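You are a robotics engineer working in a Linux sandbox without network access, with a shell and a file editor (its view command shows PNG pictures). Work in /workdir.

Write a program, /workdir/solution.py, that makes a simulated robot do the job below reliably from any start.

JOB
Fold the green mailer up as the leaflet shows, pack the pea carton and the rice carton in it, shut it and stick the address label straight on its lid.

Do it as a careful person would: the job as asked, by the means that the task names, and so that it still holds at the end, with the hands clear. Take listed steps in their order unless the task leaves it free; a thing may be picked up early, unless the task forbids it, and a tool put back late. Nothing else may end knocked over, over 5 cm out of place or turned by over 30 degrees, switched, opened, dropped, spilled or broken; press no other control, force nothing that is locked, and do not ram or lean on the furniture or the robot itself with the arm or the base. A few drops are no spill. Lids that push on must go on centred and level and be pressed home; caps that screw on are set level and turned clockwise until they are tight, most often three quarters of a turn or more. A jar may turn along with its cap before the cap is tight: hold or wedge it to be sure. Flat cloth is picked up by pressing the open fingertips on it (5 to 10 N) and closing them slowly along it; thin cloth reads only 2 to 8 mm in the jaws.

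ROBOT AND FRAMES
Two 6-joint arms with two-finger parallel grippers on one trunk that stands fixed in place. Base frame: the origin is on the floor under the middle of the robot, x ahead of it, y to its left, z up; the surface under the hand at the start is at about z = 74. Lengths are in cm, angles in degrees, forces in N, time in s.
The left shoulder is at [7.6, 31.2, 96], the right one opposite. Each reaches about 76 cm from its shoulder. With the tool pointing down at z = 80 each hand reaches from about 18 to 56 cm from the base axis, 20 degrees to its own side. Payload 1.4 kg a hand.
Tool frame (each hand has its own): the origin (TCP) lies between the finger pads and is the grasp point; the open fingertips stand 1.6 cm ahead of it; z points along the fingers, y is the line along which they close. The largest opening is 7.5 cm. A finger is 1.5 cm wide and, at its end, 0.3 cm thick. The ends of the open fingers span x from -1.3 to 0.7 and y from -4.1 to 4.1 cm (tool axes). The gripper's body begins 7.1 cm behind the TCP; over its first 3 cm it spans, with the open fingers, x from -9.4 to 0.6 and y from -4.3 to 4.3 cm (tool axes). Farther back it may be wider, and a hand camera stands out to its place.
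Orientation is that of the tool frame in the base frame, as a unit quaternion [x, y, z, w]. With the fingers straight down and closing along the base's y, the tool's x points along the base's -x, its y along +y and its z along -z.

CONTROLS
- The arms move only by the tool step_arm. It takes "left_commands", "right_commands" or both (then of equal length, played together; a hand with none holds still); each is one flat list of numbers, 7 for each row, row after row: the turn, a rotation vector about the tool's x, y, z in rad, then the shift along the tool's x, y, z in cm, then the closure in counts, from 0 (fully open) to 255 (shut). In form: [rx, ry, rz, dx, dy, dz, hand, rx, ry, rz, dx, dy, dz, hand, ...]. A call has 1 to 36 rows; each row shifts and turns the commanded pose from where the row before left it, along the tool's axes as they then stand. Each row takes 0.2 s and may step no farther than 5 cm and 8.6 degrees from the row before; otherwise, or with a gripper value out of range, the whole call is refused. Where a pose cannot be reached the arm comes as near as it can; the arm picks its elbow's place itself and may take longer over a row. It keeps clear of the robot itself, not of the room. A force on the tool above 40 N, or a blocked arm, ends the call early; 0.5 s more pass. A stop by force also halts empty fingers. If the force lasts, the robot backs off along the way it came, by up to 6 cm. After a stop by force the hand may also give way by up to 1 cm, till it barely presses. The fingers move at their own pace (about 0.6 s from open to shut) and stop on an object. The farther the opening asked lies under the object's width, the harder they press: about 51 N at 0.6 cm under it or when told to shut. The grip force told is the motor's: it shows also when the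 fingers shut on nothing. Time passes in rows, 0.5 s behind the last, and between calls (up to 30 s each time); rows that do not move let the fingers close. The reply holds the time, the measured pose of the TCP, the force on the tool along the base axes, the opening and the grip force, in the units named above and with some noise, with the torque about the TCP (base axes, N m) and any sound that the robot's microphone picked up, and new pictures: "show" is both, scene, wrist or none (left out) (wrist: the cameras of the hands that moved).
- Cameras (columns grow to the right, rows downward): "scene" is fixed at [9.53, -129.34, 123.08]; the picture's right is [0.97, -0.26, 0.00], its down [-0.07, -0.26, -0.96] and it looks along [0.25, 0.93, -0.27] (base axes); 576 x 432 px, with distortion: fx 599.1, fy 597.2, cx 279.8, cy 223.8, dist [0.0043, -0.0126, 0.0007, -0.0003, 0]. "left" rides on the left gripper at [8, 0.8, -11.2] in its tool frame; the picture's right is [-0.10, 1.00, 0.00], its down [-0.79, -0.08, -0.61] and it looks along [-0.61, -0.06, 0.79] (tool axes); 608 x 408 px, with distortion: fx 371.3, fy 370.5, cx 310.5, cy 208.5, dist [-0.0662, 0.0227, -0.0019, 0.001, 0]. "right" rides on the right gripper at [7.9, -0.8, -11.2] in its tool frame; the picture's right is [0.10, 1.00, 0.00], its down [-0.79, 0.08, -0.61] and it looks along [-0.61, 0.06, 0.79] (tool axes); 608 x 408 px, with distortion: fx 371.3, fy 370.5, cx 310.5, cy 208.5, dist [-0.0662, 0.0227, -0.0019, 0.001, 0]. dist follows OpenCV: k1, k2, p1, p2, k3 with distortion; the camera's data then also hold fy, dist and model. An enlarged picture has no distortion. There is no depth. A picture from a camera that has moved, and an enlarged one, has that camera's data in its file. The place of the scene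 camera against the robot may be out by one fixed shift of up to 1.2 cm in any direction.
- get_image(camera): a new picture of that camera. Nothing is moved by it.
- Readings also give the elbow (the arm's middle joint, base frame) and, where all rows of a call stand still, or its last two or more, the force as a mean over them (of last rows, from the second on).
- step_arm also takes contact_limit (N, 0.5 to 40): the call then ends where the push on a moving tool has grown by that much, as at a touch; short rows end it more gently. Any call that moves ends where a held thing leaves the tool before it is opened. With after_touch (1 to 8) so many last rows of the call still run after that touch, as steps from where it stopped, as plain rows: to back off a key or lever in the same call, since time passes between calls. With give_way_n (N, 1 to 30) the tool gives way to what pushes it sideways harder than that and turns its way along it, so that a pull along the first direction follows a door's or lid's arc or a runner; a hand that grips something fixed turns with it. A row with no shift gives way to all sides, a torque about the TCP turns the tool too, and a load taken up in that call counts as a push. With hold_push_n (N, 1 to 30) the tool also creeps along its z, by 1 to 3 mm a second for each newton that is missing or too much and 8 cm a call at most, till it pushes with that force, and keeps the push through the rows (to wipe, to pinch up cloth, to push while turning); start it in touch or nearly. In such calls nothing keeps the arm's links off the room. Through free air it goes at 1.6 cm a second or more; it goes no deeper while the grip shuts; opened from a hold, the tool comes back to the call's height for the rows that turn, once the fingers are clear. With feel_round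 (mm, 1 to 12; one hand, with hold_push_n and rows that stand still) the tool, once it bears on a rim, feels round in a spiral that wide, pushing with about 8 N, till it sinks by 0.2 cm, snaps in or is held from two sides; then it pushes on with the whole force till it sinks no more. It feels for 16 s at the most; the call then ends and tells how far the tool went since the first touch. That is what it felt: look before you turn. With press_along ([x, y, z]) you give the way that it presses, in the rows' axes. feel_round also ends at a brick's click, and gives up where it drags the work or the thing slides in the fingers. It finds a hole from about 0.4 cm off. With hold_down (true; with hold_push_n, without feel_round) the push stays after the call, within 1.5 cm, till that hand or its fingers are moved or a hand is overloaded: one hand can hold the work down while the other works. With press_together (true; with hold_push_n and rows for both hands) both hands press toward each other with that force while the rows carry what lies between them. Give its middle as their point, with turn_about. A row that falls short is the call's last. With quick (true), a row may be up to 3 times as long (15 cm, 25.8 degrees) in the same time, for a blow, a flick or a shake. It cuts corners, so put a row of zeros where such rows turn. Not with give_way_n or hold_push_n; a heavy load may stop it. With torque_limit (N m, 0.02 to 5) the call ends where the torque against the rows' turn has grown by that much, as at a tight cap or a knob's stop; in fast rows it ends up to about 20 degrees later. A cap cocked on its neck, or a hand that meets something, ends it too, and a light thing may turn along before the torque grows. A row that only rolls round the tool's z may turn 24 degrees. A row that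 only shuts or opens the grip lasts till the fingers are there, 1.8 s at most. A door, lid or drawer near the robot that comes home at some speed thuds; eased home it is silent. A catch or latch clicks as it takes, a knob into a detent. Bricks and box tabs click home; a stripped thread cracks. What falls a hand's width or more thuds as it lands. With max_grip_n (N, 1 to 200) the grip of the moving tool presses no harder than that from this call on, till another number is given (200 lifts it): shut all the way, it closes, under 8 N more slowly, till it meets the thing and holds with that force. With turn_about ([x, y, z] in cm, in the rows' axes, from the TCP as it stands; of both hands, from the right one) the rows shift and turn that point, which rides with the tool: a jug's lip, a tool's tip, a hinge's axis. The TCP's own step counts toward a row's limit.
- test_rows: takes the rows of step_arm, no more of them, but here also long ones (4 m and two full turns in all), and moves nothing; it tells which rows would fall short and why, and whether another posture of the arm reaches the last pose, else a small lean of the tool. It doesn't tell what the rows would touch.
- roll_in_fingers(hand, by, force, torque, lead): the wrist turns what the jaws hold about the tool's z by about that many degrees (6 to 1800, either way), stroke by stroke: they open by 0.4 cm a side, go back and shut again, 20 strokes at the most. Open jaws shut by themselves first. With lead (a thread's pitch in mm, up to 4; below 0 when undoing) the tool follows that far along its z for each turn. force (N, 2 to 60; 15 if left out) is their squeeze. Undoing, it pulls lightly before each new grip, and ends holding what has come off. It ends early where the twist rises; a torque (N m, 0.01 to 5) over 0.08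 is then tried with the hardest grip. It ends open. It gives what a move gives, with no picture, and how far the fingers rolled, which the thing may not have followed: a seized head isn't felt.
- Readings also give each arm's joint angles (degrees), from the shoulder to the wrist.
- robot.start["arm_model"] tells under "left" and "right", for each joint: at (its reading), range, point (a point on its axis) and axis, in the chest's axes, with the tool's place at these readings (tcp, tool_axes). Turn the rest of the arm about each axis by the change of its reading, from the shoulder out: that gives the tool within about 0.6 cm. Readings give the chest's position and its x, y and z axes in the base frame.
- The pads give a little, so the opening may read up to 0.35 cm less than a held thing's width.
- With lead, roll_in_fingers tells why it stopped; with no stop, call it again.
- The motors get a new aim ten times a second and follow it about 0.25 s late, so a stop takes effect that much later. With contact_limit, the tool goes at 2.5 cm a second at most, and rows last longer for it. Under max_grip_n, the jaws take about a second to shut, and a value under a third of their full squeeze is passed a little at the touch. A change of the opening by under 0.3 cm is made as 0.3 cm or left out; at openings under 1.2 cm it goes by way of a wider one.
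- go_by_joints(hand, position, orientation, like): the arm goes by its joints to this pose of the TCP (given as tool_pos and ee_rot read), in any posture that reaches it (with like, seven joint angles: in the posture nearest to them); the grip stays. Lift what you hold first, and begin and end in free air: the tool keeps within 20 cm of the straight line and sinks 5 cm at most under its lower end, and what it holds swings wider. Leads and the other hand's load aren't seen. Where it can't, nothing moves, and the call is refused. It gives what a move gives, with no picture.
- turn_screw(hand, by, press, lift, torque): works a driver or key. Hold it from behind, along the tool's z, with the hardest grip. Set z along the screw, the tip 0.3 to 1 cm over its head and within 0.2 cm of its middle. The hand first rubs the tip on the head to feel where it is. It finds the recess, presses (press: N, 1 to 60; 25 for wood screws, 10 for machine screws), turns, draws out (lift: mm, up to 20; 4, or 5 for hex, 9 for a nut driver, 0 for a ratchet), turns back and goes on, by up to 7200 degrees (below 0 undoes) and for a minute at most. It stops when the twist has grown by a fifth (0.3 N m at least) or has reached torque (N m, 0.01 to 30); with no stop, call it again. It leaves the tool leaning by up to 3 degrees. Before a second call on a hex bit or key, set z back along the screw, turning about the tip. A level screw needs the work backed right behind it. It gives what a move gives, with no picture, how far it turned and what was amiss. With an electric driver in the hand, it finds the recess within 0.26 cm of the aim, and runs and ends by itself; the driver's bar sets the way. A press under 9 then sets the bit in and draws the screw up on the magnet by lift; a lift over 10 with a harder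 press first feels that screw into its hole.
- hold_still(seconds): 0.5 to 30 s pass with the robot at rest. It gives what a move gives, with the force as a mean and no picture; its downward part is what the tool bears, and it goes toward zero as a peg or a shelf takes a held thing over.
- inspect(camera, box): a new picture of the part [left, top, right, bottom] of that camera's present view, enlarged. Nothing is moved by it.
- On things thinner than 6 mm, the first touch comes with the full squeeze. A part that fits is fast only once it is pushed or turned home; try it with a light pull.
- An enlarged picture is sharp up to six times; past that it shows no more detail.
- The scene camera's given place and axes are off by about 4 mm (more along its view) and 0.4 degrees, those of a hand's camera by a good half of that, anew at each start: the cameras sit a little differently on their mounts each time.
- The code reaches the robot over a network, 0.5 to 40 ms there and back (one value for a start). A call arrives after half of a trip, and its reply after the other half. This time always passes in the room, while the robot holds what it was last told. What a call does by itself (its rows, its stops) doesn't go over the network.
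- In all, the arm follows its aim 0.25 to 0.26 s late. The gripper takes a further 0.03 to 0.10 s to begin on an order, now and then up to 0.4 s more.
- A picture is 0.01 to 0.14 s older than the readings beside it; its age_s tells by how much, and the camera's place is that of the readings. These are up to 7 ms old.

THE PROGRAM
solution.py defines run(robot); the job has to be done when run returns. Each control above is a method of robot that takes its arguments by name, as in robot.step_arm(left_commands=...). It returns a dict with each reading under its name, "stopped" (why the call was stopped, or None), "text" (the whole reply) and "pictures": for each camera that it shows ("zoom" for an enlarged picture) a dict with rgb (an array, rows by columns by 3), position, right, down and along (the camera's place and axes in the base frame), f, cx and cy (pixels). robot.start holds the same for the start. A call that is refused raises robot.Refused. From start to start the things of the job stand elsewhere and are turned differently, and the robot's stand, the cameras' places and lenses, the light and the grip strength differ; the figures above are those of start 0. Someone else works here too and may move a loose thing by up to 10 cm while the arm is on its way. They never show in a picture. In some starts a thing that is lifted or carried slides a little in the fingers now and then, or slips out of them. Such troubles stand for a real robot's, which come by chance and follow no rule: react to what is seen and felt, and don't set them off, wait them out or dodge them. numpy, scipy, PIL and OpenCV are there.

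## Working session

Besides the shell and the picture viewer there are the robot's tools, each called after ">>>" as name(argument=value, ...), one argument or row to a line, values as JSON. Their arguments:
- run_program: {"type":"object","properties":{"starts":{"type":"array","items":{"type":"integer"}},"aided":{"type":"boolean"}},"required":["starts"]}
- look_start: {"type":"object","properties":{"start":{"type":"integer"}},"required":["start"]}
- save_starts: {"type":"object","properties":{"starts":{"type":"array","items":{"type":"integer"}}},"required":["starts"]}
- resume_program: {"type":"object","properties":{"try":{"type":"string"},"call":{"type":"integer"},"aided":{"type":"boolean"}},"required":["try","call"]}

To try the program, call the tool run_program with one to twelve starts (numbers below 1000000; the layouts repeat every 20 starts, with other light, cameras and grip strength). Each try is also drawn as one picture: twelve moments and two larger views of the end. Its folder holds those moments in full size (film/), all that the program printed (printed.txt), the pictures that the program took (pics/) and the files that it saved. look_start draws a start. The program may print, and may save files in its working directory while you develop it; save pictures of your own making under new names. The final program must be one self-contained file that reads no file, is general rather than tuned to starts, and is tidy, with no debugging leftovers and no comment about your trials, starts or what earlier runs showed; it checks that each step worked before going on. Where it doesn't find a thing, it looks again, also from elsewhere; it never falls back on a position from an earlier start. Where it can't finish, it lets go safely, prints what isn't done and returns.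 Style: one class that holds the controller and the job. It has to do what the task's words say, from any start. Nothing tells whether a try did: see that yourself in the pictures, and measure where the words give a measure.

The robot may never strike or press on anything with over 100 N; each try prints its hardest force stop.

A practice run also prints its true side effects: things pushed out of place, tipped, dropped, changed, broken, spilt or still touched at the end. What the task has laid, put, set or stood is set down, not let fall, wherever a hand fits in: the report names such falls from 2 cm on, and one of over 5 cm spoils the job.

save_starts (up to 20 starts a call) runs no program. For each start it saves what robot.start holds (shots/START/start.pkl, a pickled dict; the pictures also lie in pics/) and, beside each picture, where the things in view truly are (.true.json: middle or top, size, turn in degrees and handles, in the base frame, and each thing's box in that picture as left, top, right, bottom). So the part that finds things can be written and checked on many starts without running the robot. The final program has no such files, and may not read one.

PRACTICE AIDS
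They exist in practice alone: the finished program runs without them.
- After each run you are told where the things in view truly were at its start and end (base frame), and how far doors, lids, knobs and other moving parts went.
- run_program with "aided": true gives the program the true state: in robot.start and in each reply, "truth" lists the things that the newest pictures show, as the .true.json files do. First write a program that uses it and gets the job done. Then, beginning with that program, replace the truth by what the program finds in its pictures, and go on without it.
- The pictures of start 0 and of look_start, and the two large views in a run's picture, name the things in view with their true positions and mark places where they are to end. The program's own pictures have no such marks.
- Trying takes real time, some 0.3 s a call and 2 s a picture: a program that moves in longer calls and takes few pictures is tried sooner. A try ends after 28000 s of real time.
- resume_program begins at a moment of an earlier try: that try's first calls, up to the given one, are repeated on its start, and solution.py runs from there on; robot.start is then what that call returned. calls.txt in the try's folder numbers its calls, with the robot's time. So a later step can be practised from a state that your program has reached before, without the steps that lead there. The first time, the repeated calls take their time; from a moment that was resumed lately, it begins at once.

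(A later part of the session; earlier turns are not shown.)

>>> run_program(
  starts=[121,122,125,128,129,132,134,139,138,136,123,133],
  aided=true,
)

```text
start 121: the program ran to its end; ended at 856 s after 391 calls; force stops 2, the hardest at 40 N; side effects: none; picture: runs/112_start121/film.png
truly, at the start (base frame, cm): green mailer middle [41.4, -4.9, 74.1], turned -72.0 degrees; pea carton middle [39.9, 32.5, 76.3], turned -87.0 degrees; green mailer inside top [41.7, -4.8, 74.3], turned -72.0 degrees; rice carton middle [50.9, 32.5, 76.3], turned -94.0 degrees; address label middle [38.3, -44.3, 82.4], turned -71.0 degrees; green mailer front wall middle [33.0, -7.5, 74.1], turned to 0.0 degrees (shut 90.0, open 0.0); green mailer right front ear middle [36.9, -19.6, 74.1], turned to -0.0 degrees (shut 90.0, open 0.0); green mailer right outer wall middle [45.3, -17.3, 74.1], turned to 0.0 degrees (shut 90.0, open 0.0); green mailer right wall top middle [46.2, -20.1, 74.1], turned to 0.0 degrees (shut 90.0, open 0.0); green mailer left front ear middle [29.3, 4.6, 74.1], turned to -0.0 degrees (shut 90.0, open 0.0); green mailer right inner wall middle [47.1, -22.9, 74.1], turned to 0.0 degrees (shut 90.0, open 0.0); green mailer left outer wall middle [37.4, 7.5, 74.1], turned to 0.0 degrees (shut 90.0, open 0.0); green mailer back wall middle [49.8, -2.2, 74.1], turned to -0.0 degrees (shut 90.0, open 0.0); green mailer right back ear middle [53.5, -14.4, 74.1], turned to 0.0 degrees (shut 90.0, open 0.0); parcel goods board middle [45.4, 32.5, 75.9], turned -90.0 degrees; green mailer left wall top middle [36.5, 10.4, 74.1], turned to 0.0 degrees (shut 90.0, open 0.0)
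truly, at the end (base frame, cm): green mailer middle [43.8, -4.5, 74.1], turned -88.0 degrees; address label middle [44.4, -6.7, 79.4], turned -85.0 degrees; green mailer left wall top middle [43.5, 5.5, 79.5], turned to 87.5 degrees (shut 90.0, open 0.0); green mailer right wall top middle [44.1, -14.5, 79.5], turned to 87.5 degrees (shut 90.0, open 0.0); green mailer left outer wall middle [43.5, 5.9, 76.8], turned to 89.5 degrees (shut 90.0, open 0.0); green mailer left lid wing middle [43.5, 4.7, 77.3], turned to 90.2 degrees (shut 90.0, open 0.0); green mailer left inner wall middle [43.5, 5.2, 76.9], turned to 91.8 degrees (shut 90.0, open 0.0); green mailer right outer wall middle [44.1, -14.8, 76.8], turned to 89.5 degrees (shut 90.0, open 0.0); green mailer right lid wing middle [44.0, -13.6, 77.3], turned to 91.4 degrees (shut 90.0, open 0.0); green mailer right inner wall middle [44.0, -14.1, 76.9], turned to 91.7 degrees (shut 90.0, open 0.0); green mailer lid middle [43.8, -4.5, 79.2], turned to 91.2 degrees (shut 90.0, open 0.0); label feeder middle [41.8, -43.1, 78.6], turned -71.0 degrees; green mailer front wall middle [37.6, -4.6, 76.8], turned to 89.4 degrees (shut 90.0, open 0.0); green mailer tuck flap middle [37.9, -4.6, 76.7], turned to 88.3 degrees (shut 90.0, open 0.0); parcel label board middle [46.5, -41.6, 75.9], turned -71.0 degrees; green mailer back wall middle [49.9, -4.3, 76.8], turned to 91.0 degrees (shut 90.0, open 0.0)
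truly, parts that move: green mailer front wall turns from 90 (shut) to 0 (open) degrees: 0 at the start, 0 to 144.8 on the way, 89.4 at the end; green mailer right front ear turns from 90 (shut) to 0 (open) degrees: -0 at the start, -24.1 to 145.9 on the way, 89.5 at the end; green mailer right outer wall turns from 90 (shut) to 0 (open) degrees: 0 at the start, 0 to 90.5 on the way, 89.5 at the end; green mailer right wall top turns from 90 (shut) to 0 (open) degrees: 0 at the start, -0.4 to 99.3 on the way, 87.5 at the end; green mailer left front ear turns from 90 (shut) to 0 (open) degrees: -0 at the start, -24.1 to 147.5 on the way, 89.5 at the end; green mailer right inner wall turns from 90 (shut) to 0 (open) degrees: 0 at the start, -0.8 to 108.1 on the way, 91.7 at the end; green mailer left outer wall turns from 90 (shut) to 0 (open) degrees: 0 at the start, 0 to 90.5 on the way, 89.5 at the end; green mailer back wall turns from 90 (shut) to 0 (open) degrees: -0 at the start, -0 to 159.5 on the way, 91 at the end
FAILED shut_lid 0 321

start 122: the program ran to its end; ended at 809 s after 395 calls; force stops 1, the hardest at 40 N; side effects: none; picture: runs/112_start122/film.png
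truly, at the start (base frame, cm): green mailer middle [48.4, -8.8, 74.1], turned -129.0 degrees; pea carton middle [51.5, 21.0, 76.3], turned -82.0 degrees; green mailer inside top [48.7, -9.1, 74.3], turned -129.0 degrees; rice carton middle [62.4, 22.0, 76.3], turned -89.0 degrees; address label middle [46.7, -54.3, 82.4], turned -76.0 degrees; green mailer right inner wall middle [36.4, -23.5, 74.1], turned to 0.0 degrees (shut 90.0, open 0.0); green mailer right wall top middle [38.2, -21.2, 74.1], turned to 0.0 degrees (shut 90.0, open 0.0); green mailer right outer wall middle [40.1, -18.9, 74.1], turned to 0.0 degrees (shut 90.0, open 0.0); green mailer right front ear middle [33.6, -13.2, 74.1], turned to -0.0 degrees (shut 90.0, open 0.0); green mailer right back ear middle [47.0, -24.2, 74.1], turned to 0.0 degrees (shut 90.0, open 0.0); green mailer right lid wing middle [55.0, -28.6, 74.1], turned to 0.0 degrees (shut 90.0, open 0.0); green mailer front wall middle [41.6, -3.3, 74.1], turned to 0.0 degrees (shut 90.0, open 0.0); green mailer back wall middle [55.2, -14.4, 74.1], turned to -0.0 degrees (shut 90.0, open 0.0); green mailer lid middle [61.9, -19.9, 74.1], turned to 0.0 degrees (shut 90.0, open 0.0); label feeder middle [50.3, -53.4, 78.6], turned -76.0 degrees; green mailer left outer wall middle [56.6, 1.2, 74.1], turned to 0.0 degrees (shut 90.0, open 0.0)
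truly, at the end (base frame, cm): green mailer middle [45.5, 0.5, 74.1], turned -104.0 degrees; pea carton middle [51.3, 21.7, 76.3], turned -83.0 degrees; green mailer inside top [45.9, 0.4, 74.3], turned -104.0 degrees; rice carton middle [62.3, 22.3, 76.3], turned -90.0 degrees; address label middle [46.7, -54.3, 82.4], turned -76.0 degrees; green mailer right inner wall middle [42.0, -14.1, 81.3], turned to 0.9 degrees (shut 90.0, open 0.0); green mailer right lid wing middle [48.0, -9.8, 85.7], turned to 83.4 degrees (shut 90.0, open 0.0); green mailer right wall top middle [42.3, -12.9, 78.6], turned to 11.2 degrees (shut 90.0, open 0.0); green mailer left lid wing middle [54.8, 9.8, 85.6], turned to -0.6 degrees (shut 90.0, open 0.0); green mailer left wall top middle [47.9, 10.3, 79.5], turned to 77.1 degrees (shut 90.0, open 0.0); green mailer right outer wall middle [42.7, -11.1, 76.2], turned to 51.6 degrees (shut 90.0, open 0.0); green mailer right front ear middle [39.7, -8.5, 76.8], turned to 86.6 degrees (shut 90.0, open 0.0); green mailer left front ear middle [44.5, 11.1, 76.8], turned to 89.5 degrees (shut 90.0, open 0.0); green mailer left outer wall middle [48.0, 10.6, 76.8], turned to 89.6 degrees (shut 90.0, open 0.0); green mailer right back ear middle [46.6, -10.2, 76.8], turned to 86.7 degrees (shut 90.0, open 0.0); green mailer left inner wall middle [47.8, 9.9, 77.0], turned to 101.9 degrees (shut 90.0, open 0.0)
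truly, parts that move: green mailer right inner wall turns from 90 (shut) to 0 (open) degrees: 0 at the start, -15.1 to 35.5 on the way, 0.9 at the end; green mailer right wall top turns from 90 (shut) to 0 (open) degrees: 0 at the start, -12.2 to 25.8 on the way, 11.2 at the end; green mailer right outer wall turns from 90 (shut) to 0 (open) degrees: 0 at the start, -0.1 to 91.1 on the way, 51.6 at the end; green mailer right front ear turns from 90 (shut) to 0 (open) degrees: -0 at the start, -11 to 146.1 on the way, 86.6 at the end; green mailer right back ear turns from 90 (shut) to 0 (open) degrees: 0 at the start, -23.5 to 146.5 on the way, 86.7 at the end; green mailer right lid wing turns from 90 (shut) to 0 (open) degrees: 0 at the start, -2.8 to 138.7 on the way, 83.4 at the end; green mailer front wall turns from 90 (shut) to 0 (open) degrees: 0 at the start, 0 to 139.9 on the way, 88.2 at the end; green mailer back wall turns from 90 (shut) to 0 (open) degrees: -0 at the start, -0 to 146 on the way, 87.4 at the end
FAILED place_blank 0 58
FAILED place_blank 1 79
FAILED place_blank 2 99
FAILED place_blank 3 119
FAILED fold_side l 0 279
FAILED fold_side r 0 340
FAILED fold_side r 1 367
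FAILED fold_side r 2 380
FAILED fold_side r 3 393
Not finished: the right side is not locked (the step failed each time); the steps after that are not done.

start 125: the program ran to its end; ended at 785 s after 352 calls; force stops 0; side effects: none; picture: runs/112_start125/film.png
truly, at the start (base frame, cm): green mailer middle [43.8, 0.2, 74.1], turned -121.0 degrees; pea carton middle [38.6, 35.6, 76.3], turned -95.0 degrees; green mailer inside top [44.2, 0.0, 74.3], turned -121.0 degrees; rice carton middle [49.5, 34.0, 76.3], turned -102.0 degrees; address label middle [40.7, -31.2, 82.4], turned -94.0 degrees; label feeder middle [44.3, -31.5, 78.6], turned -94.0 degrees; parcel label board middle [49.2, -31.8, 75.9], turned -94.0 degrees; parcel goods board middle [44.1, 34.8, 75.9], turned -98.0 degrees; green mailer right inner wall middle [34.0, -16.0, 74.1], turned to 0.0 degrees (shut 90.0, open 0.0); green mailer right wall top middle [35.6, -13.5, 74.1], turned to 0.0 degrees (shut 90.0, open 0.0); green mailer right back ear middle [44.7, -15.1, 74.1], turned to 0.0 degrees (shut 90.0, open 0.0); green mailer right outer wall middle [37.1, -10.9, 74.1], turned to 0.0 degrees (shut 90.0, open 0.0); green mailer right lid wing middle [53.2, -18.4, 74.1], turned to 0.0 degrees (shut 90.0, open 0.0); green mailer right front ear middle [29.8, -6.2, 74.1], turned to -0.0 degrees (shut 90.0, open 0.0)
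truly, at the end (base frame, cm): address label middle [43.3, -1.4, 79.4], turned -88.0 degrees; green mailer right wall top middle [42.7, -9.5, 79.5], turned to 87.9 degrees (shut 90.0, open 0.0); green mailer left wall top middle [42.1, 10.5, 79.5], turned to 74.3 degrees (shut 90.0, open 0.0); green mailer right outer wall middle [42.7, -9.8, 76.8], turned to 89.5 degrees (shut 90.0, open 0.0); green mailer left outer wall middle [42.1, 10.9, 76.8], turned to 89.7 degrees (shut 90.0, open 0.0); green mailer right lid wing middle [42.6, -8.6, 77.3], turned to 92.3 degrees (shut 90.0, open 0.0); green mailer left lid wing middle [42.1, 9.7, 77.3], turned to 90.6 degrees (shut 90.0, open 0.0); green mailer left inner wall middle [42.1, 10.2, 77.0], turned to 104.7 degrees (shut 90.0, open 0.0); green mailer right inner wall middle [42.6, -9.1, 76.9], turned to 91.3 degrees (shut 90.0, open 0.0); label feeder middle [44.4, -31.5, 78.6], turned -94.0 degrees; green mailer lid middle [42.5, 0.5, 79.2], turned to 91.4 degrees (shut 90.0, open 0.0); green mailer front wall middle [36.2, 0.4, 76.8], turned to 89.4 degrees (shut 90.0, open 0.0); parcel goods board middle [44.1, 34.8, 75.9], turned -98.0 degrees; green mailer tuck flap middle [36.5, 0.4, 76.7], turned to 88.0 degrees (shut 90.0, open 0.0); parcel label board middle [49.3, -31.8, 75.9], turned -94.0 degrees; green mailer back wall middle [48.5, 0.7, 76.8], turned to 90.8 degrees (shut 90.0, open 0.0)
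truly, parts that move: green mailer right inner wall turns from 90 (shut) to 0 (open) degrees: 0 at the start, -0.6 to 110.1 on the way, 91.3 at the end; green mailer right wall top turns from 90 (shut) to 0 (open) degrees: 0 at the start, -0.3 to 99.5 on the way, 87.9 at the end; green mailer right back ear turns from 90 (shut) to 0 (open) degrees: 0 at the start, -33.4 to 148.4 on the way, 89.5 at the end; green mailer right outer wall turns from 90 (shut) to 0 (open) degrees: 0 at the start, 0 to 90.5 on the way, 89.5 at the end; green mailer right lid wing turns from 90 (shut) to 0 (open) degrees: 0 at the start, -6.7 to 163.8 on the way, 92.3 at the end; green mailer right front ear turns from 90 (shut) to 0 (open) degrees: -0 at the start, -27.9 to 149.6 on the way, 89.5 at the end; green mailer left front ear turns from 90 (shut) to 0 (open) degrees: -0 at the start, -27.9 to 148.3 on the way, 89.6 at the end; green mailer front wall turns from 90 (shut) to 0 (open) degrees: 0 at the start, 0 to 146.7 on the way, 89.4 at the end

start 128: the program ran to its end; ended at 754 s after 378 calls; force stops 0; side effects: none; picture: runs/112_start128/film.png
truly, at the start (base frame, cm): green mailer middle [37.6, 8.4, 74.1], turned -75.0 degrees; pea carton middle [43.3, 40.2, 76.3], turned 82.0 degrees; green mailer inside top [38.0, 8.5, 74.3], turned -75.0 degrees; rice carton middle [32.5, 42.3, 76.3], turned 75.0 degrees; address label middle [29.2, -31.1, 82.4], turned -91.0 degrees; label feeder middle [32.9, -31.1, 78.6], turned -91.0 degrees; green mailer left inner wall middle [32.8, 26.6, 74.1], turned to 0.0 degrees (shut 90.0, open 0.0); green mailer left wall top middle [33.5, 23.8, 74.1], turned to 0.0 degrees (shut 90.0, open 0.0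); green mailer left outer wall middle [34.3, 20.9, 74.1], turned to 0.0 degrees (shut 90.0, open 0.0); green mailer left front ear middle [26.0, 18.4, 74.1], turned to -0.0 degrees (shut 90.0, open 0.0); green mailer left back ear middle [42.8, 22.8, 74.1], turned to 0.0 degrees (shut 90.0, open 0.0); parcel label board middle [37.8, -31.2, 75.9], turned -91.0 degrees; parcel goods board middle [37.9, 41.3, 75.9], turned 79.0 degrees; green mailer front wall middle [29.1, 6.1, 74.1], turned to 0.0 degrees (shut 90.0, open 0.0); green mailer left lid wing middle [51.8, 23.6, 74.1], turned to 0.0 degrees (shut 90.0, open 0.0); green mailer back wall middle [46.1, 10.6, 74.1], turned to -0.0 degrees (shut 90.0, open 0.0)
truly, at the end (base frame, cm): green mailer middle [41.1, 0.3, 74.1], turned -89.0 degrees; address label middle [29.2, -31.1, 82.4], turned -91.0 degrees; green mailer left wall top middle [40.9, 10.4, 79.5], turned to 88.0 degrees (shut 90.0, open 0.0); label feeder middle [32.9, -31.1, 78.6], turned -91.0 degrees; green mailer right wall top middle [41.4, -9.7, 79.5], turned to 89.8 degrees (shut 90.0, open 0.0); green mailer left outer wall middle [40.9, 10.7, 76.8], turned to 89.5 degrees (shut 90.0, open 0.0); green mailer left front ear middle [37.4, 10.3, 76.7], turned to 89.5 degrees (shut 90.0, open 0.0); green mailer right front ear middle [37.9, -9.7, 76.7], turned to 89.5 degrees (shut 90.0, open 0.0); green mailer left lid wing middle [40.9, 9.5, 77.3], turned to 90.9 degrees (shut 90.0, open 0.0); green mailer left inner wall middle [40.9, 10.0, 76.9], turned to 91.2 degrees (shut 90.0, open 0.0); green mailer right outer wall middle [41.4, -10.0, 76.8], turned to 89.5 degrees (shut 90.0, open 0.0); green mailer right lid wing middle [41.3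, -8.8, 77.3], turned to 90.6 degrees (shut 90.0, open 0.0); green mailer right inner wall middle [41.3, -9.3, 76.8], turned to 89.4 degrees (shut 90.0, open 0.0); parcel label board middle [37.8, -31.2, 75.9], turned -91.0 degrees; green mailer lid middle [41.2, 0.3, 79.2], turned to 91.0 degrees (shut 90.0, open 0.0); green mailer front wall middle [34.9, 0.2, 76.8], turned to 89.2 degrees (shut 90.0, open 0.0)
truly, parts that move: green mailer left inner wall turns from 90 (shut) to 0 (open) degrees: 0 at the start, 0 to 111.3 on the way, 91.2 at the end; green mailer left wall top turns from 90 (shut) to 0 (open) degrees: 0 at the start, -0.3 to 94 on the way, 88 at the end; green mailer left outer wall turns from 90 (shut) to 0 (open) degrees: 0 at the start, 0 to 90.5 on the way, 89.5 at the end; green mailer left front ear turns from 90 (shut) to 0 (open) degrees: -0 at the start, -24.5 to 148.3 on the way, 89.5 at the end; green mailer left back ear turns from 90 (shut) to 0 (open) degrees: 0 at the start, -39.3 to 146.9 on the way, 89.5 at the end; green mailer front wall turns from 90 (shut) to 0 (open) degrees: 0 at the start, 0 to 144.9 on the way, 89.2 at the end; green mailer left lid wing turns from 90 (shut) to 0 (open) degrees: 0 at the start, -13.6 to 161.3 on the way, 90.9 at the end; green mailer back wall turns from 90 (shut) to 0 (open) degrees: -0 at the start, -0 to 160.3 on the way, 91.2 at the end
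FAILED stick_label 0 346
FAILED stick_label 1 366
Not finished: the label is not stuck on (stopped in row 6 (right hand): the arm was blocked (forearm on the robot's body); the commanded pose is now the measured one); the steps after that are not done.

start 129: the program ran to its end; ended at 770 s after 347 calls; force stops 0; side effects: none; picture: runs/112_start129/film.png
truly, at the start (base frame, cm): green mailer middle [36.7, -9.1, 74.1], turned -88.0 degrees; pea carton middle [38.0, 37.3, 76.3], turned 162.0 degrees; green mailer inside top [37.1, -9.1, 74.3], turned -88.0 degrees; rice carton middle [34.1, 27.1, 76.3], turned 155.0 degrees; address label middle [34.0, -52.8, 82.4], turned -65.0 degrees; green mailer front wall middle [27.9, -9.4, 74.1], turned to 0.0 degrees (shut 90.0, open 0.0); green mailer left inner wall middle [36.0, 9.8, 74.1], turned to 0.0 degrees (shut 90.0, open 0.0); green mailer left wall top middle [36.1, 6.9, 74.1], turned to 0.0 degrees (shut 90.0, open 0.0); green mailer left front ear middle [27.6, 3.3, 74.1], turned to -0.0 degrees (shut 90.0, open 0.0); green mailer left outer wall middle [36.2, 3.9, 74.1], turned to 0.0 degrees (shut 90.0, open 0.0); green mailer right front ear middle [28.4, -22.1, 74.1], turned to -0.0 degrees (shut 90.0, open 0.0); green mailer right outer wall middle [37.1, -22.1, 74.1], turned to 0.0 degrees (shut 90.0, open 0.0); green mailer right wall top middle [37.2, -25.1, 74.1], turned to 0.0 degrees (shut 90.0, open 0.0); green mailer left back ear middle [44.9, 3.9, 74.1], turned to 0.0 degrees (shut 90.0, open 0.0); green mailer back wall middle [45.5, -8.8, 74.1], turned to -0.0 degrees (shut 90.0, open 0.0); green mailer right inner wall middle [37.3, -28.0, 74.1], turned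 to 0.0 degrees (shut 90.0, open 0.0)
truly, at the end (base frame, cm): green mailer middle [41.8, -7.2, 74.1], turned -88.0 degrees; address label middle [42.1, -9.2, 79.5], turned -86.0 degrees; green mailer left wall top middle [41.5, 2.9, 79.5], turned to 90.2 degrees (shut 90.0, open 0.0); green mailer right wall top middle [42.0, -17.2, 79.4], turned to 90.9 degrees (shut 90.0, open 0.0); green mailer left outer wall middle [41.5, 3.2, 76.8], turned to 89.5 degrees (shut 90.0, open 0.0); green mailer left lid wing middle [41.5, 2.0, 77.3], turned to 90.7 degrees (shut 90.0, open 0.0); green mailer left inner wall middle [41.5, 2.5, 76.8], turned to 89.0 degrees (shut 90.0, open 0.0); green mailer right outer wall middle [42.0, -17.5, 76.8], turned to 89.5 degrees (shut 90.0, open 0.0); green mailer right lid wing middle [42.0, -16.3, 77.3], turned to 91.6 degrees (shut 90.0, open 0.0); green mailer right inner wall middle [42.0, -16.8, 76.8], turned to 88.3 degrees (shut 90.0, open 0.0); green mailer lid middle [41.8, -7.2, 79.2], turned to 91.3 degrees (shut 90.0, open 0.0); green mailer front wall middle [35.6, -7.3, 76.8], turned to 89.4 degrees (shut 90.0, open 0.0); green mailer tuck flap middle [35.9, -7.3, 76.7], turned to 88.1 degrees (shut 90.0, open 0.0); parcel goods board middle [36.0, 32.2, 75.9], turned 159.0 degrees; green mailer back wall middle [47.9, -7.0, 76.8], turned to 90.9 degrees (shut 90.0, open 0.0); label feeder middle [37.3, -51.3, 78.6], turned -65.0 degrees
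truly, parts that move: green mailer front wall turns from 90 (shut) to 0 (open) degrees: 0 at the start, 0 to 142.4 on the way, 89.4 at the end; green mailer left inner wall turns from 90 (shut) to 0 (open) degrees: 0 at the start, 0 to 111.3 on the way, 89 at the end; green mailer left wall top turns from 90 (shut) to 0 (open) degrees: 0 at the start, -0.3 to 98.2 on the way, 90.2 at the end; green mailer left front ear turns from 90 (shut) to 0 (open) degrees: -0 at the start, -17.6 to 145.6 on the way, 89.5 at the end; green mailer left outer wall turns from 90 (shut) to 0 (open) degrees: 0 at the start, 0 to 90.6 on the way, 89.5 at the end; green mailer right front ear turns from 90 (shut) to 0 (open) degrees: -0 at the start, -17.6 to 145.2 on the way, 89.5 at the end; green mailer right outer wall turns from 90 (shut) to 0 (open) degrees: 0 at the start, 0 to 90.5 on the way, 89.5 at the end; green mailer right wall top turns from 90 (shut) to 0 (open) degrees: 0 at the start, -0.2 to 99.4 on the way, 90.9 at the end

start 132: the program ran to its end; ended at 771 s after 358 calls; force stops 0; side effects: none; picture: runs/112_start132/film.png
truly, at the start (base frame, cm): green mailer middle [47.8, -8.0, 74.1], turned -114.0 degrees; pea carton middle [52.0, 28.8, 76.3], turned -85.0 degrees; green mailer inside top [48.2, -8.2, 74.3], turned -114.0 degrees; rice carton middle [63.0, 29.1, 76.3], turned -92.0 degrees; address label middle [48.2, -39.6, 82.4], turned -85.0 degrees; green mailer right front ear middle [34.8, -16.1, 74.1], turned to -0.0 degrees (shut 90.0, open 0.0); green mailer right outer wall middle [42.6, -19.9, 74.1], turned to 0.0 degrees (shut 90.0, open 0.0); green mailer right wall top middle [41.4, -22.6, 74.1], turned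 to 0.0 degrees (shut 90.0, open 0.0); green mailer front wall middle [39.8, -4.5, 74.1], turned to 0.0 degrees (shut 90.0, open 0.0); green mailer right inner wall middle [40.2, -25.3, 74.1], turned to 0.0 degrees (shut 90.0, open 0.0); green mailer left front ear middle [45.0, 7.1, 74.1], turned to -0.0 degrees (shut 90.0, open 0.0); green mailer right back ear middle [50.6, -23.1, 74.1], turned to 0.0 degrees (shut 90.0, open 0.0); green mailer left outer wall middle [53.1, 3.9, 74.1], turned to 0.0 degrees (shut 90.0, open 0.0); green mailer left wall top middle [54.3, 6.6, 74.1], turned to 0.0 degrees (shut 90.0, open 0.0); green mailer left inner wall middle [55.5, 9.3, 74.1], turned to 0.0 degrees (shut 90.0, open 0.0); green mailer back wall middle [55.9, -11.6, 74.1], turned to -0.0 degrees (shut 90.0, open 0.0)
truly, at the end (base frame, cm): green mailer middle [44.0, -4.3, 74.1], turned -92.0 degrees; address label middle [44.6, -6.3, 79.4], turned -88.0 degrees; green mailer right wall top middle [43.6, -14.3, 79.5], turned to 89.4 degrees (shut 90.0, open 0.0); green mailer left wall top middle [44.3, 5.8, 79.5], turned to 89.5 degrees (shut 90.0, open 0.0); green mailer left outer wall middle [44.3, 6.1, 76.8], turned to 89.5 degrees (shut 90.0, open 0.0); green mailer right outer wall middle [43.6, -14.6, 76.8], turned to 89.5 degrees (shut 90.0, open 0.0); green mailer left lid wing middle [44.2, 4.9, 77.3], turned to 91.0 degrees (shut 90.0, open 0.0); green mailer right lid wing middle [43.6, -13.4, 77.3], turned to 91.6 degrees (shut 90.0, open 0.0); green mailer left inner wall middle [44.3, 5.4, 76.9], turned to 89.7 degrees (shut 90.0, open 0.0); green mailer right inner wall middle [43.7, -13.9, 76.9], turned to 89.8 degrees (shut 90.0, open 0.0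); green mailer lid middle [44.0, -4.3, 79.2], turned to 91.3 degrees (shut 90.0, open 0.0); label feeder middle [51.9, -39.3, 78.6], turned -85.0 degrees; green mailer front wall middle [37.8, -4.1, 76.8], turned to 89.4 degrees (shut 90.0, open 0.0); green mailer tuck flap middle [38.1, -4.1, 76.7], turned to 88.2 degrees (shut 90.0, open 0.0); green mailer back wall middle [50.1, -4.5, 76.8], turned to 90.9 degrees (shut 90.0, open 0.0); parcel goods board middle [57.5, 29.0, 75.9], turned -88.0 degrees
truly, parts that move: green mailer right front ear turns from 90 (shut) to 0 (open) degrees: -0 at the start, -23 to 148.2 on the way, 89.5 at the end; green mailer right outer wall turns from 90 (shut) to 0 (open) degrees: 0 at the start, 0 to 90.5 on the way, 89.5 at the end; green mailer right wall top turns from 90 (shut) to 0 (open) degrees: 0 at the start, -0.4 to 99.3 on the way, 89.4 at the end; green mailer front wall turns from 90 (shut) to 0 (open) degrees: 0 at the start, 0 to 144.4 on the way, 89.4 at the end; green mailer right inner wall turns from 90 (shut) to 0 (open) degrees: 0 at the start, -0.4 to 109.1 on the way, 89.8 at the end; green mailer left front ear turns from 90 (shut) to 0 (open) degrees: -0 at the start, -23 to 147.7 on the way, 89.5 at the end; green mailer right back ear turns from 90 (shut) to 0 (open) degrees: 0 at the start, -72.3 to 147.8 on the way, 89.5 at the end; green mailer left outer wall turns from 90 (shut) to 0 (open) degrees: 0 at the start, -0.1 to 90.5 on the way, 89.5 at the end

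start 134: the program ran to its end; ended at 786 s after 351 calls; force stops 0; side effects: none; picture: runs/112_start134/film.png
truly, at the start (base frame, cm): green mailer middle [36.1, 15.1, 74.1], turned -122.0 degrees; pea carton middle [40.0, 56.7, 76.3], turned 157.0 degrees; green mailer inside top [36.4, 14.9, 74.3], turned -122.0 degrees; rice carton middle [35.1, 46.8, 76.3], turned 150.0 degrees; address label middle [31.7, -35.3, 82.4], turned -71.0 degrees; green mailer right wall top middle [27.6, 1.6, 74.1], turned to 0.0 degrees (shut 90.0, open 0.0); green mailer right outer wall middle [29.2, 4.1, 74.1], turned to 0.0 degrees (shut 90.0, open 0.0); green mailer right inner wall middle [26.0, -0.9, 74.1], turned to 0.0 degrees (shut 90.0, open 0.0); green mailer right front ear middle [22.0, 9.0, 74.1], turned to -0.0 degrees (shut 90.0, open 0.0); green mailer right back ear middle [36.7, -0.2, 74.1], turned to 0.0 degrees (shut 90.0, open 0.0); green mailer left front ear middle [35.4, 30.5, 74.1], turned to -0.0 degrees (shut 90.0, open 0.0); green mailer front wall middle [28.6, 19.8, 74.1], turned to 0.0 degrees (shut 90.0, open 0.0); green mailer left outer wall middle [42.9, 26.2, 74.1], turned to 0.0 degrees (shut 90.0, open 0.0); green mailer back wall middle [43.5, 10.5, 74.1], turned to -0.0 degrees (shut 90.0, open 0.0); green mailer left wall top middle [44.5, 28.7, 74.1], turned to 0.0 degrees (shut 90.0, open 0.0); green mailer right lid wing middle [45.1, -3.7, 74.1], turned to 0.0 degrees (shut 90.0, open 0.0)
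truly, at the end (base frame, cm): green mailer middle [42.1, 0.4, 74.1], turned -91.0 degrees; address label middle [42.5, -1.4, 79.4], turned -90.0 degrees; green mailer left wall top middle [42.2, 10.5, 79.5], turned to 87.0 degrees (shut 90.0, open 0.0); green mailer right wall top middle [41.9, -9.6, 79.5], turned to 86.9 degrees (shut 90.0, open 0.0); green mailer left outer wall middle [42.2, 10.8, 76.8], turned to 89.5 degrees (shut 90.0, open 0.0); green mailer left lid wing middle [42.1, 9.5, 77.3], turned to 93.7 degrees (shut 90.0, open 0.0); green mailer left inner wall middle [42.2, 10.1, 76.9], turned to 92.2 degrees (shut 90.0, open 0.0); green mailer right outer wall middle [41.9, -9.9, 76.8], turned to 89.5 degrees (shut 90.0, open 0.0); green mailer right lid wing middle [41.9, -8.7, 77.3], turned to 91.3 degrees (shut 90.0, open 0.0); green mailer right inner wall middle [41.9, -9.2, 76.9], turned to 92.3 degrees (shut 90.0, open 0.0); label feeder middle [35.1, -34.1, 78.6], turned -71.0 degrees; parcel label board middle [39.8, -32.5, 75.9], turned -71.0 degrees; green mailer lid middle [42.1, 0.4, 79.2], turned to 91.1 degrees (shut 90.0, open 0.0); green mailer front wall middle [35.9, 0.5, 76.8], turned to 89.3 degrees (shut 90.0, open 0.0); green mailer tuck flap middle [36.2, 0.5, 76.7], turned to 88.5 degrees (shut 90.0, open 0.0); green mailer back wall middle [48.2, 0.4, 76.8], turned to 91.1 degrees (shut 90.0, open 0.0)
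truly, parts that move: green mailer right wall top turns from 90 (shut) to 0 (open) degrees: 0 at the start, -0.2 to 99.3 on the way, 86.9 at the end; green mailer right outer wall turns from 90 (shut) to 0 (open) degrees: 0 at the start, 0 to 90.5 on the way, 89.5 at the end; green mailer right inner wall turns from 90 (shut) to 0 (open) degrees: 0 at the start, -1.5 to 111.2 on the way, 92.3 at the end; green mailer right front ear turns from 90 (shut) to 0 (open) degrees: -0 at the start, -22.4 to 144.5 on the way, 89.5 at the end; green mailer right back ear turns from 90 (shut) to 0 (open) degrees: 0 at the start, -39.3 to 148.2 on the way, 89.5 at the end; green mailer left front ear turns from 90 (shut) to 0 (open) degrees: -0 at the start, -22.4 to 147.2 on the way, 89.5 at the end; green mailer front wall turns from 90 (shut) to 0 (open) degrees: 0 at the start, 0 to 144.2 on the way, 89.3 at the end; green mailer left outer wall turns from 90 (shut) to 0 (open) degrees: 0 at the start, 0 to 90.5 on the way, 89.5 at the end

start 139: the program ran to its end; ended at 805 s after 375 calls; force stops 0; side effects: none; picture: runs/112_start139/film.png
truly, at the start (base frame, cm): green mailer middle [38.3, 8.2, 74.1], turned -87.0 degrees; pea carton middle [39.3, 53.1, 76.3], turned -167.0 degrees; green mailer inside top [38.7, 8.2, 74.3], turned -87.0 degrees; rice carton middle [41.1, 42.3, 76.3], turned -175.0 degrees; address label middle [36.8, -31.3, 82.4], turned -93.0 degrees; label feeder middle [40.5, -31.5, 78.6], turned -93.0 degrees; green mailer left inner wall middle [37.2, 27.0, 74.1], turned to 0.0 degrees (shut 90.0, open 0.0); green mailer left wall top middle [37.4, 24.1, 74.1], turned to 0.0 degrees (shut 90.0, open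 0.0); parcel label board middle [45.4, -31.7, 75.9], turned -93.0 degrees; parcel goods board middle [40.2, 47.7, 75.9], turned -171.0 degrees; green mailer left outer wall middle [37.5, 21.1, 74.1], turned to 0.0 degrees (shut 90.0, open 0.0); green mailer left front ear middle [28.9, 20.3, 74.1], turned to -0.0 degrees (shut 90.0, open 0.0); green mailer left back ear middle [46.2, 21.3, 74.1], turned to 0.0 degrees (shut 90.0, open 0.0); green mailer left lid wing middle [55.3, 20.3, 74.1], turned to 0.0 degrees (shut 90.0, open 0.0); green mailer right inner wall middle [39.4, -10.7, 74.1], turned to 0.0 degrees (shut 90.0, open 0.0); green mailer front wall middle [29.5, 7.6, 74.1], turned to 0.0 degrees (shut 90.0, open 0.0)
truly, at the end (base frame, cm): green mailer middle [43.5, 0.6, 74.1], turned -90.0 degrees; address label middle [44.2, -1.0, 79.5], turned -86.0 degrees; green mailer left wall top middle [43.5, 10.6, 79.5], turned to 75.1 degrees (shut 90.0, open 0.0); green mailer right wall top middle [43.6, -9.4, 79.5], turned to 88.3 degrees (shut 90.0, open 0.0); green mailer left outer wall middle [43.5, 11.0, 76.8], turned to 89.7 degrees (shut 90.0, open 0.0); green mailer right outer wall middle [43.6, -9.7, 76.8], turned to 89.5 degrees (shut 90.0, open 0.0); green mailer left inner wall middle [43.5, 10.3, 77.0], turned to 103.8 degrees (shut 90.0, open 0.0); green mailer left lid wing middle [43.4, 9.8, 77.3], turned to 91.4 degrees (shut 90.0, open 0.0); green mailer right lid wing middle [43.6, -8.5, 77.3], turned to 91.6 degrees (shut 90.0, open 0.0); green mailer right inner wall middle [43.6, -9.0, 76.9], turned to 91.0 degrees (shut 90.0, open 0.0); label feeder middle [40.5, -31.5, 78.6], turned -93.0 degrees; green mailer lid middle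 [43.6, 0.6, 79.2], turned to 91.2 degrees (shut 90.0, open 0.0); parcel label board middle [45.4, -31.7, 75.9], turned -93.0 degrees; green mailer front wall middle [37.4, 0.6, 76.8], turned to 89.4 degrees (shut 90.0, open 0.0); green mailer tuck flap middle [37.7, 0.6, 76.7], turned to 88.3 degrees (shut 90.0, open 0.0); green mailer back wall middle [49.6, 0.7, 76.8], turned to 91.0 degrees (shut 90.0, open 0.0)
truly, parts that move: green mailer left inner wall turns from 90 (shut) to 0 (open) degrees: 0 at the start, 0 to 123.8 on the way, 103.8 at the end; green mailer left wall top turns from 90 (shut) to 0 (open) degrees: 0 at the start, -0.3 to 79.9 on the way, 75.1 at the end; green mailer left outer wall turns from 90 (shut) to 0 (open) degrees: 0 at the start, 0 to 90.6 on the way, 89.7 at the end; green mailer left front ear turns from 90 (shut) to 0 (open) degrees: -0 at the start, -15 to 147 on the way, 89.6 at the end; green mailer left back ear turns from 90 (shut) to 0 (open) degrees: 0 at the start, -46.3 to 153.9 on the way, 89.6 at the end; green mailer left lid wing turns from 90 (shut) to 0 (open) degrees: 0 at the start, -13.1 to 162.1 on the way, 91.4 at the end; green mailer right inner wall turns from 90 (shut) to 0 (open) degrees: 0 at the start, 0 to 107.6 on the way, 91 at the end; green mailer front wall turns from 90 (shut) to 0 (open) degrees: 0 at the start, 0 to 141.8 on the way, 89.4 at the end
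FAILED place_blank 0 48
FAILED pack p 0 222

start 138: the program ran to its end; ended at 859 s after 389 calls; force stops 0; side effects: none; picture: runs/112_start138/film.png
truly, at the start (base frame, cm): green mailer middle [36.2, 0.7, 74.1], turned -134.0 degrees; pea carton middle [40.9, 46.4, 76.3], turned 170.0 degrees; green mailer inside top [36.5, 0.5, 74.3], turned -134.0 degrees; rice carton middle [38.4, 35.7, 76.3], turned 163.0 degrees; address label middle [31.6, -37.1, 82.4], turned -79.0 degrees; label feeder middle [35.2, -36.4, 78.6], turned -79.0 degrees; parcel label board middle [40.1, -35.4, 75.9], turned -79.0 degrees; green mailer left front ear middle [38.9, 15.9, 74.1], turned to -0.0 degrees (shut 90.0, open 0.0); parcel goods board middle [39.6, 41.1, 75.9], turned 167.0 degrees; green mailer right lid wing middle [41.1, -19.5, 74.1], turned to 0.0 degrees (shut 90.0, open 0.0); green mailer front wall middle [29.9, 6.9, 74.1], turned to 0.0 degrees (shut 90.0, open 0.0); green mailer right back ear middle [33.6, -14.4, 74.1], turned to 0.0 degrees (shut 90.0, open 0.0); green mailer left outer wall middle [45.3, 10.1, 74.1], turned to 0.0 degrees (shut 90.0, open 0.0); green mailer left wall top middle [47.4, 12.2, 74.1], turned to 0.0 degrees (shut 90.0, open 0.0); green mailer left inner wall middle [49.4, 14.3, 74.1], turned to 0.0 degrees (shut 90.0, open 0.0); green mailer right inner wall middle [23.0, -12.8, 74.1], turned to 0.0 degrees (shut 90.0, open 0.0)
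truly, at the end (base frame, cm): green mailer middle [41.3, -4.0, 74.1], turned -91.0 degrees; address label middle [42.5, -5.9, 79.5], turned -89.0 degrees; green mailer right wall top middle [41.0, -14.0, 79.5], turned to 88.7 degrees (shut 90.0, open 0.0); green mailer left wall top middle [41.5, 6.0, 79.5], turned to 87.4 degrees (shut 90.0, open 0.0); green mailer right outer wall middle [41.0, -14.3, 76.8], turned to 89.5 degrees (shut 90.0, open 0.0); green mailer left outer wall middle [41.5, 6.4, 76.8], turned to 89.5 degrees (shut 90.0, open 0.0); green mailer right lid wing middle [41.0, -13.1, 77.3], turned to 92.0 degrees (shut 90.0, open 0.0); green mailer left lid wing middle [41.5, 5.2, 77.3], turned to 91.5 degrees (shut 90.0, open 0.0); green mailer right inner wall middle [41.1, -13.6, 76.9], turned to 90.5 degrees (shut 90.0, open 0.0); green mailer left inner wall middle [41.5, 5.7, 76.9], turned to 91.8 degrees (shut 90.0, open 0.0); label feeder middle [35.3, -36.4, 78.6], turned -78.0 degrees; parcel label board middle [40.1, -35.4, 75.9], turned -79.0 degrees; green mailer lid middle [41.4, -4.0, 79.2], turned to 91.2 degrees (shut 90.0, open 0.0); green mailer front wall middle [35.1, -3.8, 76.8], turned to 89.4 degrees (shut 90.0, open 0.0); green mailer tuck flap middle [35.4, -3.8, 76.7], turned to 88.3 degrees (shut 90.0, open 0.0); green mailer back wall middle [47.4, -4.1, 76.8], turned to 91.0 degrees (shut 90.0, open 0.0)
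truly, parts that move: green mailer left front ear turns from 90 (shut) to 0 (open) degrees: -0 at the start, -22.3 to 148.6 on the way, 89.5 at the end; green mailer right lid wing turns from 90 (shut) to 0 (open) degrees: 0 at the start, -6.8 to 163.5 on the way, 92 at the end; green mailer front wall turns from 90 (shut) to 0 (open) degrees: 0 at the start, 0 to 144.1 on the way, 89.4 at the end; green mailer right back ear turns from 90 (shut) to 0 (open) degrees: 0 at the start, -69.3 to 147.5 on the way, 89.5 at the end; green mailer left outer wall turns from 90 (shut) to 0 (open) degrees: 0 at the start, 0 to 91 on the way, 89.5 at the end; green mailer left wall top turns from 90 (shut) to 0 (open) degrees: 0 at the start, -0.3 to 98.9 on the way, 87.4 at the end; green mailer left inner wall turns from 90 (shut) to 0 (open) degrees: 0 at the start, -2 to 111.4 on the way, 91.8 at the end; green mailer right inner wall turns from 90 (shut) to 0 (open) degrees: 0 at the start, -0.4 to 105.1 on the way, 90.5 at the end
FAILED fold_side l 0 197

start 136: the program ran to its end; ended at 531 s after 228 calls; force stops 1, the hardest at 40 N; side effects: none; picture: runs/112_start136/film.png
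truly, at the start (base frame, cm): green mailer middle [42.4, -5.4, 74.1], turned -112.0 degrees; pea carton middle [46.8, 26.4, 76.3], turned -91.0 degrees; green mailer inside top [42.8, -5.5, 74.3], turned -112.0 degrees; rice carton middle [57.8, 25.7, 76.3], turned -98.0 degrees; address label middle [42.6, -47.6, 82.4], turned -83.0 degrees; green mailer right wall top middle [36.4, -20.2, 74.1], turned to 0.0 degrees (shut 90.0, open 0.0); green mailer right outer wall middle [37.5, -17.4, 74.1], turned to 0.0 degrees (shut 90.0, open 0.0); green mailer right inner wall middle [35.3, -22.9, 74.1], turned to 0.0 degrees (shut 90.0, open 0.0); green mailer right front ear middle [29.6, -13.8, 74.1], turned to -0.0 degrees (shut 90.0, open 0.0); green mailer right back ear middle [45.7, -20.4, 74.1], turned to 0.0 degrees (shut 90.0, open 0.0); green mailer front wall middle [34.3, -2.0, 74.1], turned to 0.0 degrees (shut 90.0, open 0.0); green mailer back wall middle [50.6, -8.7, 74.1], turned to -0.0 degrees (shut 90.0, open 0.0); green mailer right lid wing middle [54.6, -22.4, 74.1], turned to 0.0 degrees (shut 90.0, open 0.0); green mailer lid middle [58.6, -12.0, 74.1], turned to -0.0 degrees (shut 90.0, open 0.0); label feeder middle [46.3, -47.2, 78.6], turned -83.0 degrees; green mailer left outer wall middle [47.4, 6.7, 74.1], turned to 0.0 degrees (shut 90.0, open 0.0)
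truly, at the end (base frame, cm): green mailer middle [44.7, -6.4, 74.1], turned -111.0 degrees; pea carton middle [46.8, 26.4, 76.3], turned -91.0 degrees; green mailer inside top [45.1, -6.5, 74.3], turned -111.0 degrees; rice carton middle [57.8, 25.7, 76.3], turned -98.0 degrees; address label middle [42.6, -47.6, 82.4], turned -83.0 degrees; green mailer right lid wing middle [45.6, -18.7, 85.5], turned to 0.0 degrees (shut 90.0, open 0.0); green mailer left inner wall middle [49.3, 5.3, 81.3], turned to 13.7 degrees (shut 90.0, open 0.0); green mailer left lid wing middle [53.7, 2.1, 85.5], turned to -2.5 degrees (shut 90.0, open 0.0); green mailer left wall top middle [49.7, 6.3, 78.6], turned to 49.9 degrees (shut 90.0, open 0.0); green mailer tuck flap middle [48.2, -7.7, 93.4], turned to -1.0 degrees (shut 90.0, open 0.0); green mailer left front ear middle [45.1, 4.3, 76.8], turned to 88.4 degrees (shut 90.0, open 0.0); green mailer right inner wall middle [37.9, -24.0, 74.2], turned to 0.1 degrees (shut 90.0, open 0.0); green mailer right back ear middle [44.4, -17.0, 76.8], turned to 89.6 degrees (shut 90.0, open 0.0); green mailer right front ear middle [37.7, -14.6, 76.8], turned to 85.1 degrees (shut 90.0, open 0.0); green mailer right wall top middle [38.9, -21.3, 74.2], turned to 0.2 degrees (shut 90.0, open 0.0); green mailer left outer wall middle [49.1, 4.8, 76.2], turned to 50.5 degrees (shut 90.0, open 0.0)
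truly, parts that move: green mailer right wall top turns from 90 (shut) to 0 (open) degrees: 0 at the start, -0.3 to 0.3 on the way, 0.2 at the end; green mailer right outer wall turns from 90 (shut) to 0 (open) degrees: 0 at the start, 0 to 0.3 on the way, 0.3 at the end; green mailer right inner wall turns from 90 (shut) to 0 (open) degrees: 0 at the start, 0 to 0.3 on the way, 0.1 at the end; green mailer right front ear turns from 90 (shut) to 0 (open) degrees: -0 at the start, -29.4 to 144.6 on the way, 85.1 at the end; green mailer right back ear turns from 90 (shut) to 0 (open) degrees: 0 at the start, -69.3 to 151.8 on the way, 89.6 at the end; green mailer front wall turns from 90 (shut) to 0 (open) degrees: 0 at the start, 0 to 147.1 on the way, 88.2 at the end; green mailer back wall turns from 90 (shut) to 0 (open) degrees: -0 at the start, -0 to 159.3 on the way, 86.6 at the end; green mailer right lid wing turns from 90 (shut) to 0 (open) degrees: 0 at the start, 0 to 0.7 on the way, 0 at the end
FAILED fold_side l 0 175
FAILED fold_side l 1 189
FAILED fold_side l 2 206
FAILED fold_side l 3 226
Not finished: the left side is not locked (the step failed each time); the steps after that are not done.

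start 123: the program ran to its end; ended at 808 s after 372 calls; force stops 0; side effects: none; picture: runs/112_start123/film.png
truly, at the start (base frame, cm): green mailer middle [42.6, -6.6, 74.1], turned -88.0 degrees; pea carton middle [46.2, 39.7, 76.3], turned -172.0 degrees; green mailer inside top [43.0, -6.6, 74.3], turned -88.0 degrees; rice carton middle [47.1, 28.8, 76.3], turned -179.0 degrees; address label middle [44.4, -45.4, 82.4], turned -83.0 degrees; green mailer left front ear middle [33.4, 5.7, 74.1], turned to -0.0 degrees (shut 90.0, open 0.0); green mailer left inner wall middle [41.8, 12.3, 74.1], turned to 0.0 degrees (shut 90.0, open 0.0); green mailer left wall top middle [41.9, 9.3, 74.1], turned to 0.0 degrees (shut 90.0, open 0.0); green mailer left outer wall middle [42.1, 6.3, 74.1], turned to 0.0 degrees (shut 90.0, open 0.0); label feeder middle [48.1, -45.0, 78.6], turned -83.0 degrees; green mailer front wall middle [33.8, -7.0, 74.1], turned to 0.0 degrees (shut 90.0, open 0.0); green mailer left back ear middle [50.7, 6.4, 74.1], turned to 0.0 degrees (shut 90.0, open 0.0); parcel goods board middle [46.7, 34.3, 75.9], turned -175.0 degrees; green mailer back wall middle [51.4, -6.3, 74.1], turned to -0.0 degrees (shut 90.0, open 0.0); green mailer right inner wall middle [43.3, -25.6, 74.1], turned to 0.0 degrees (shut 90.0, open 0.0); parcel label board middle [52.9, -44.4, 75.9], turned -83.0 degrees
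truly, at the end (base frame, cm): green mailer middle [42.4, -4.2, 74.1], turned -89.0 degrees; address label middle [43.2, -6.0, 79.4], turned -88.0 degrees; green mailer right wall top middle [42.6, -14.2, 79.5], turned to 90.1 degrees (shut 90.0, open 0.0); green mailer left wall top middle [42.2, 5.8, 79.5], turned to 74.8 degrees (shut 90.0, open 0.0); green mailer right outer wall middle [42.6, -14.5, 76.8], turned to 89.5 degrees (shut 90.0, open 0.0); green mailer right lid wing middle [42.6, -13.3, 77.3], turned to 91.2 degrees (shut 90.0, open 0.0); green mailer right inner wall middle [42.6, -13.8, 76.8], turned to 89.1 degrees (shut 90.0, open 0.0); green mailer left outer wall middle [42.2, 6.2, 76.8], turned to 89.7 degrees (shut 90.0, open 0.0); green mailer left lid wing middle [42.2, 5.0, 77.3], turned to 90.2 degrees (shut 90.0, open 0.0); green mailer left inner wall middle [42.2, 5.5, 77.0], turned to 104.1 degrees (shut 90.0, open 0.0); green mailer lid middle [42.5, -4.2, 79.2], turned to 91.2 degrees (shut 90.0, open 0.0); green mailer front wall middle [36.2, -4.3, 76.8], turned to 89.3 degrees (shut 90.0, open 0.0); green mailer tuck flap middle [36.5, -4.3, 76.7], turned to 88.3 degrees (shut 90.0, open 0.0); green mailer back wall middle [48.5, -4.0, 76.8], turned to 91.0 degrees (shut 90.0, open 0.0); parcel goods board middle [46.7, 34.3, 75.9], turned -175.0 degrees; label feeder middle [48.1, -45.0, 78.6], turned -83.0 degrees
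truly, parts that move: green mailer left front ear turns from 90 (shut) to 0 (open) degrees: -0 at the start, -27.9 to 148.3 on the way, 89.6 at the end; green mailer left inner wall turns from 90 (shut) to 0 (open) degrees: 0 at the start, -0.2 to 127.5 on the way, 104.1 at the end; green mailer left wall top turns from 90 (shut) to 0 (open) degrees: 0 at the start, -0.4 to 80 on the way, 74.8 at the end; green mailer left outer wall turns from 90 (shut) to 0 (open) degrees: 0 at the start, 0 to 90.6 on the way, 89.7 at the end; green mailer front wall turns from 90 (shut) to 0 (open) degrees: 0 at the start, 0 to 146.5 on the way, 89.3 at the end; green mailer left back ear turns from 90 (shut) to 0 (open) degrees: 0 at the start, -39.7 to 147.6 on the way, 89.6 at the end; green mailer back wall turns from 90 (shut) to 0 (open) degrees: -0 at the start, -0 to 150.9 on the way, 91 at the end; green mailer right inner wall turns from 90 (shut) to 0 (open) degrees: 0 at the start, 0 to 110.8 on the way, 89.1 at the end
FAILED place_blank 0 47

start 133: the program ran to its end; ended at 806 s after 372 calls; force stops 1, the hardest at 40 N; side effects: none; picture: runs/112_start133/film.png
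truly, at the start (base frame, cm): green mailer middle [43.7, -0.7, 74.1], turned -87.0 degrees; pea carton middle [46.2, 50.0, 76.3], turned 139.0 degrees; green mailer inside top [44.1, -0.7, 74.3], turned -87.0 degrees; rice carton middle [38.6, 42.1, 76.3], turned 132.0 degrees; address label middle [36.0, -38.4, 82.4], turned -79.0 degrees; green mailer front wall middle [34.9, -1.1, 74.1], turned to 0.0 degrees (shut 90.0, open 0.0); green mailer right front ear middle [35.6, -13.8, 74.1], turned to -0.0 degrees (shut 90.0, open 0.0); green mailer left inner wall middle [42.8, 18.2, 74.1], turned to 0.0 degrees (shut 90.0, open 0.0); green mailer left wall top middle [42.9, 15.3, 74.1], turned to 0.0 degrees (shut 90.0, open 0.0); green mailer left front ear middle [34.4, 11.6, 74.1], turned to -0.0 degrees (shut 90.0, open 0.0); parcel goods board middle [42.4, 46.1, 75.9], turned 136.0 degrees; green mailer left outer wall middle [43.1, 12.3, 74.1], turned to 0.0 degrees (shut 90.0, open 0.0); green mailer right outer wall middle [44.3, -13.7, 74.1], turned to 0.0 degrees (shut 90.0, open 0.0); green mailer right wall top middle [44.4, -16.7, 74.1], turned to 0.0 degrees (shut 90.0, open 0.0); green mailer right inner wall middle [44.5, -19.6, 74.1], turned to 0.0 degrees (shut 90.0, open 0.0); green mailer left back ear middle [51.8, 12.4, 74.1], turned to 0.0 degrees (shut 90.0, open 0.0)
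truly, at the end (base frame, cm): green mailer middle [43.6, -4.3, 74.1], turned -93.0 degrees; address label middle [44.3, -6.3, 79.4], turned -91.0 degrees; green mailer left wall top middle [44.2, 5.7, 79.5], turned to 87.0 degrees (shut 90.0, open 0.0); green mailer right wall top middle [43.0, -14.3, 79.5], turned to 89.9 degrees (shut 90.0, open 0.0); green mailer left outer wall middle [44.2, 6.1, 76.8], turned to 89.5 degrees (shut 90.0, open 0.0); green mailer right outer wall middle [43.0, -14.6, 76.8], turned to 89.5 degrees (shut 90.0, open 0.0); green mailer left lid wing middle [44.1, 4.9, 77.3], turned to 91.5 degrees (shut 90.0, open 0.0); green mailer left inner wall middle [44.2, 5.3, 76.9], turned to 92.2 degrees (shut 90.0, open 0.0); green mailer right lid wing middle [43.0, -13.4, 77.3], turned to 91.5 degrees (shut 90.0, open 0.0); green mailer right inner wall middle [43.1, -13.9, 76.8], turned to 89.4 degrees (shut 90.0, open 0.0); label feeder middle [39.6, -37.7, 78.6], turned -79.0 degrees; parcel label board middle [44.5, -36.7, 75.9], turned -79.0 degrees; green mailer lid middle [43.7, -4.3, 79.2], turned to 91.2 degrees (shut 90.0, open 0.0); green mailer front wall middle [37.5, -3.9, 76.8], turned to 89.3 degrees (shut 90.0, open 0.0); green mailer tuck flap middle [37.8, -3.9, 76.7], turned to 88.3 degrees (shut 90.0, open 0.0); green mailer back wall middle [49.7, -4.6, 76.8], turned to 91.0 degrees (shut 90.0, open 0.0)
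truly, parts that move: green mailer front wall turns from 90 (shut) to 0 (open) degrees: 0 at the start, -0.1 to 143.7 on the way, 89.3 at the end; green mailer right front ear turns from 90 (shut) to 0 (open) degrees: -0 at the start, -21.2 to 149.4 on the way, 89.5 at the end; green mailer left inner wall turns from 90 (shut) to 0 (open) degrees: 0 at the start, -0.3 to 111.7 on the way, 92.2 at the end; green mailer left wall top turns from 90 (shut) to 0 (open) degrees: 0 at the start, -0.2 to 98.6 on the way, 87 at the end; green mailer left front ear turns from 90 (shut) to 0 (open) degrees: -0 at the start, -21.2 to 149.3 on the way, 89.5 at the end; green mailer left outer wall turns from 90 (shut) to 0 (open) degrees: 0 at the start, 0 to 90.5 on the way, 89.5 at the end; green mailer right outer wall turns from 90 (shut) to 0 (open) degrees: 0 at the start, 0 to 90.5 on the way, 89.5 at the end; green mailer right wall top turns from 90 (shut) to 0 (open) degrees: 0 at the start, -0.4 to 99.4 on the way, 89.9 at the end
FAILED place_blank 0 47
```

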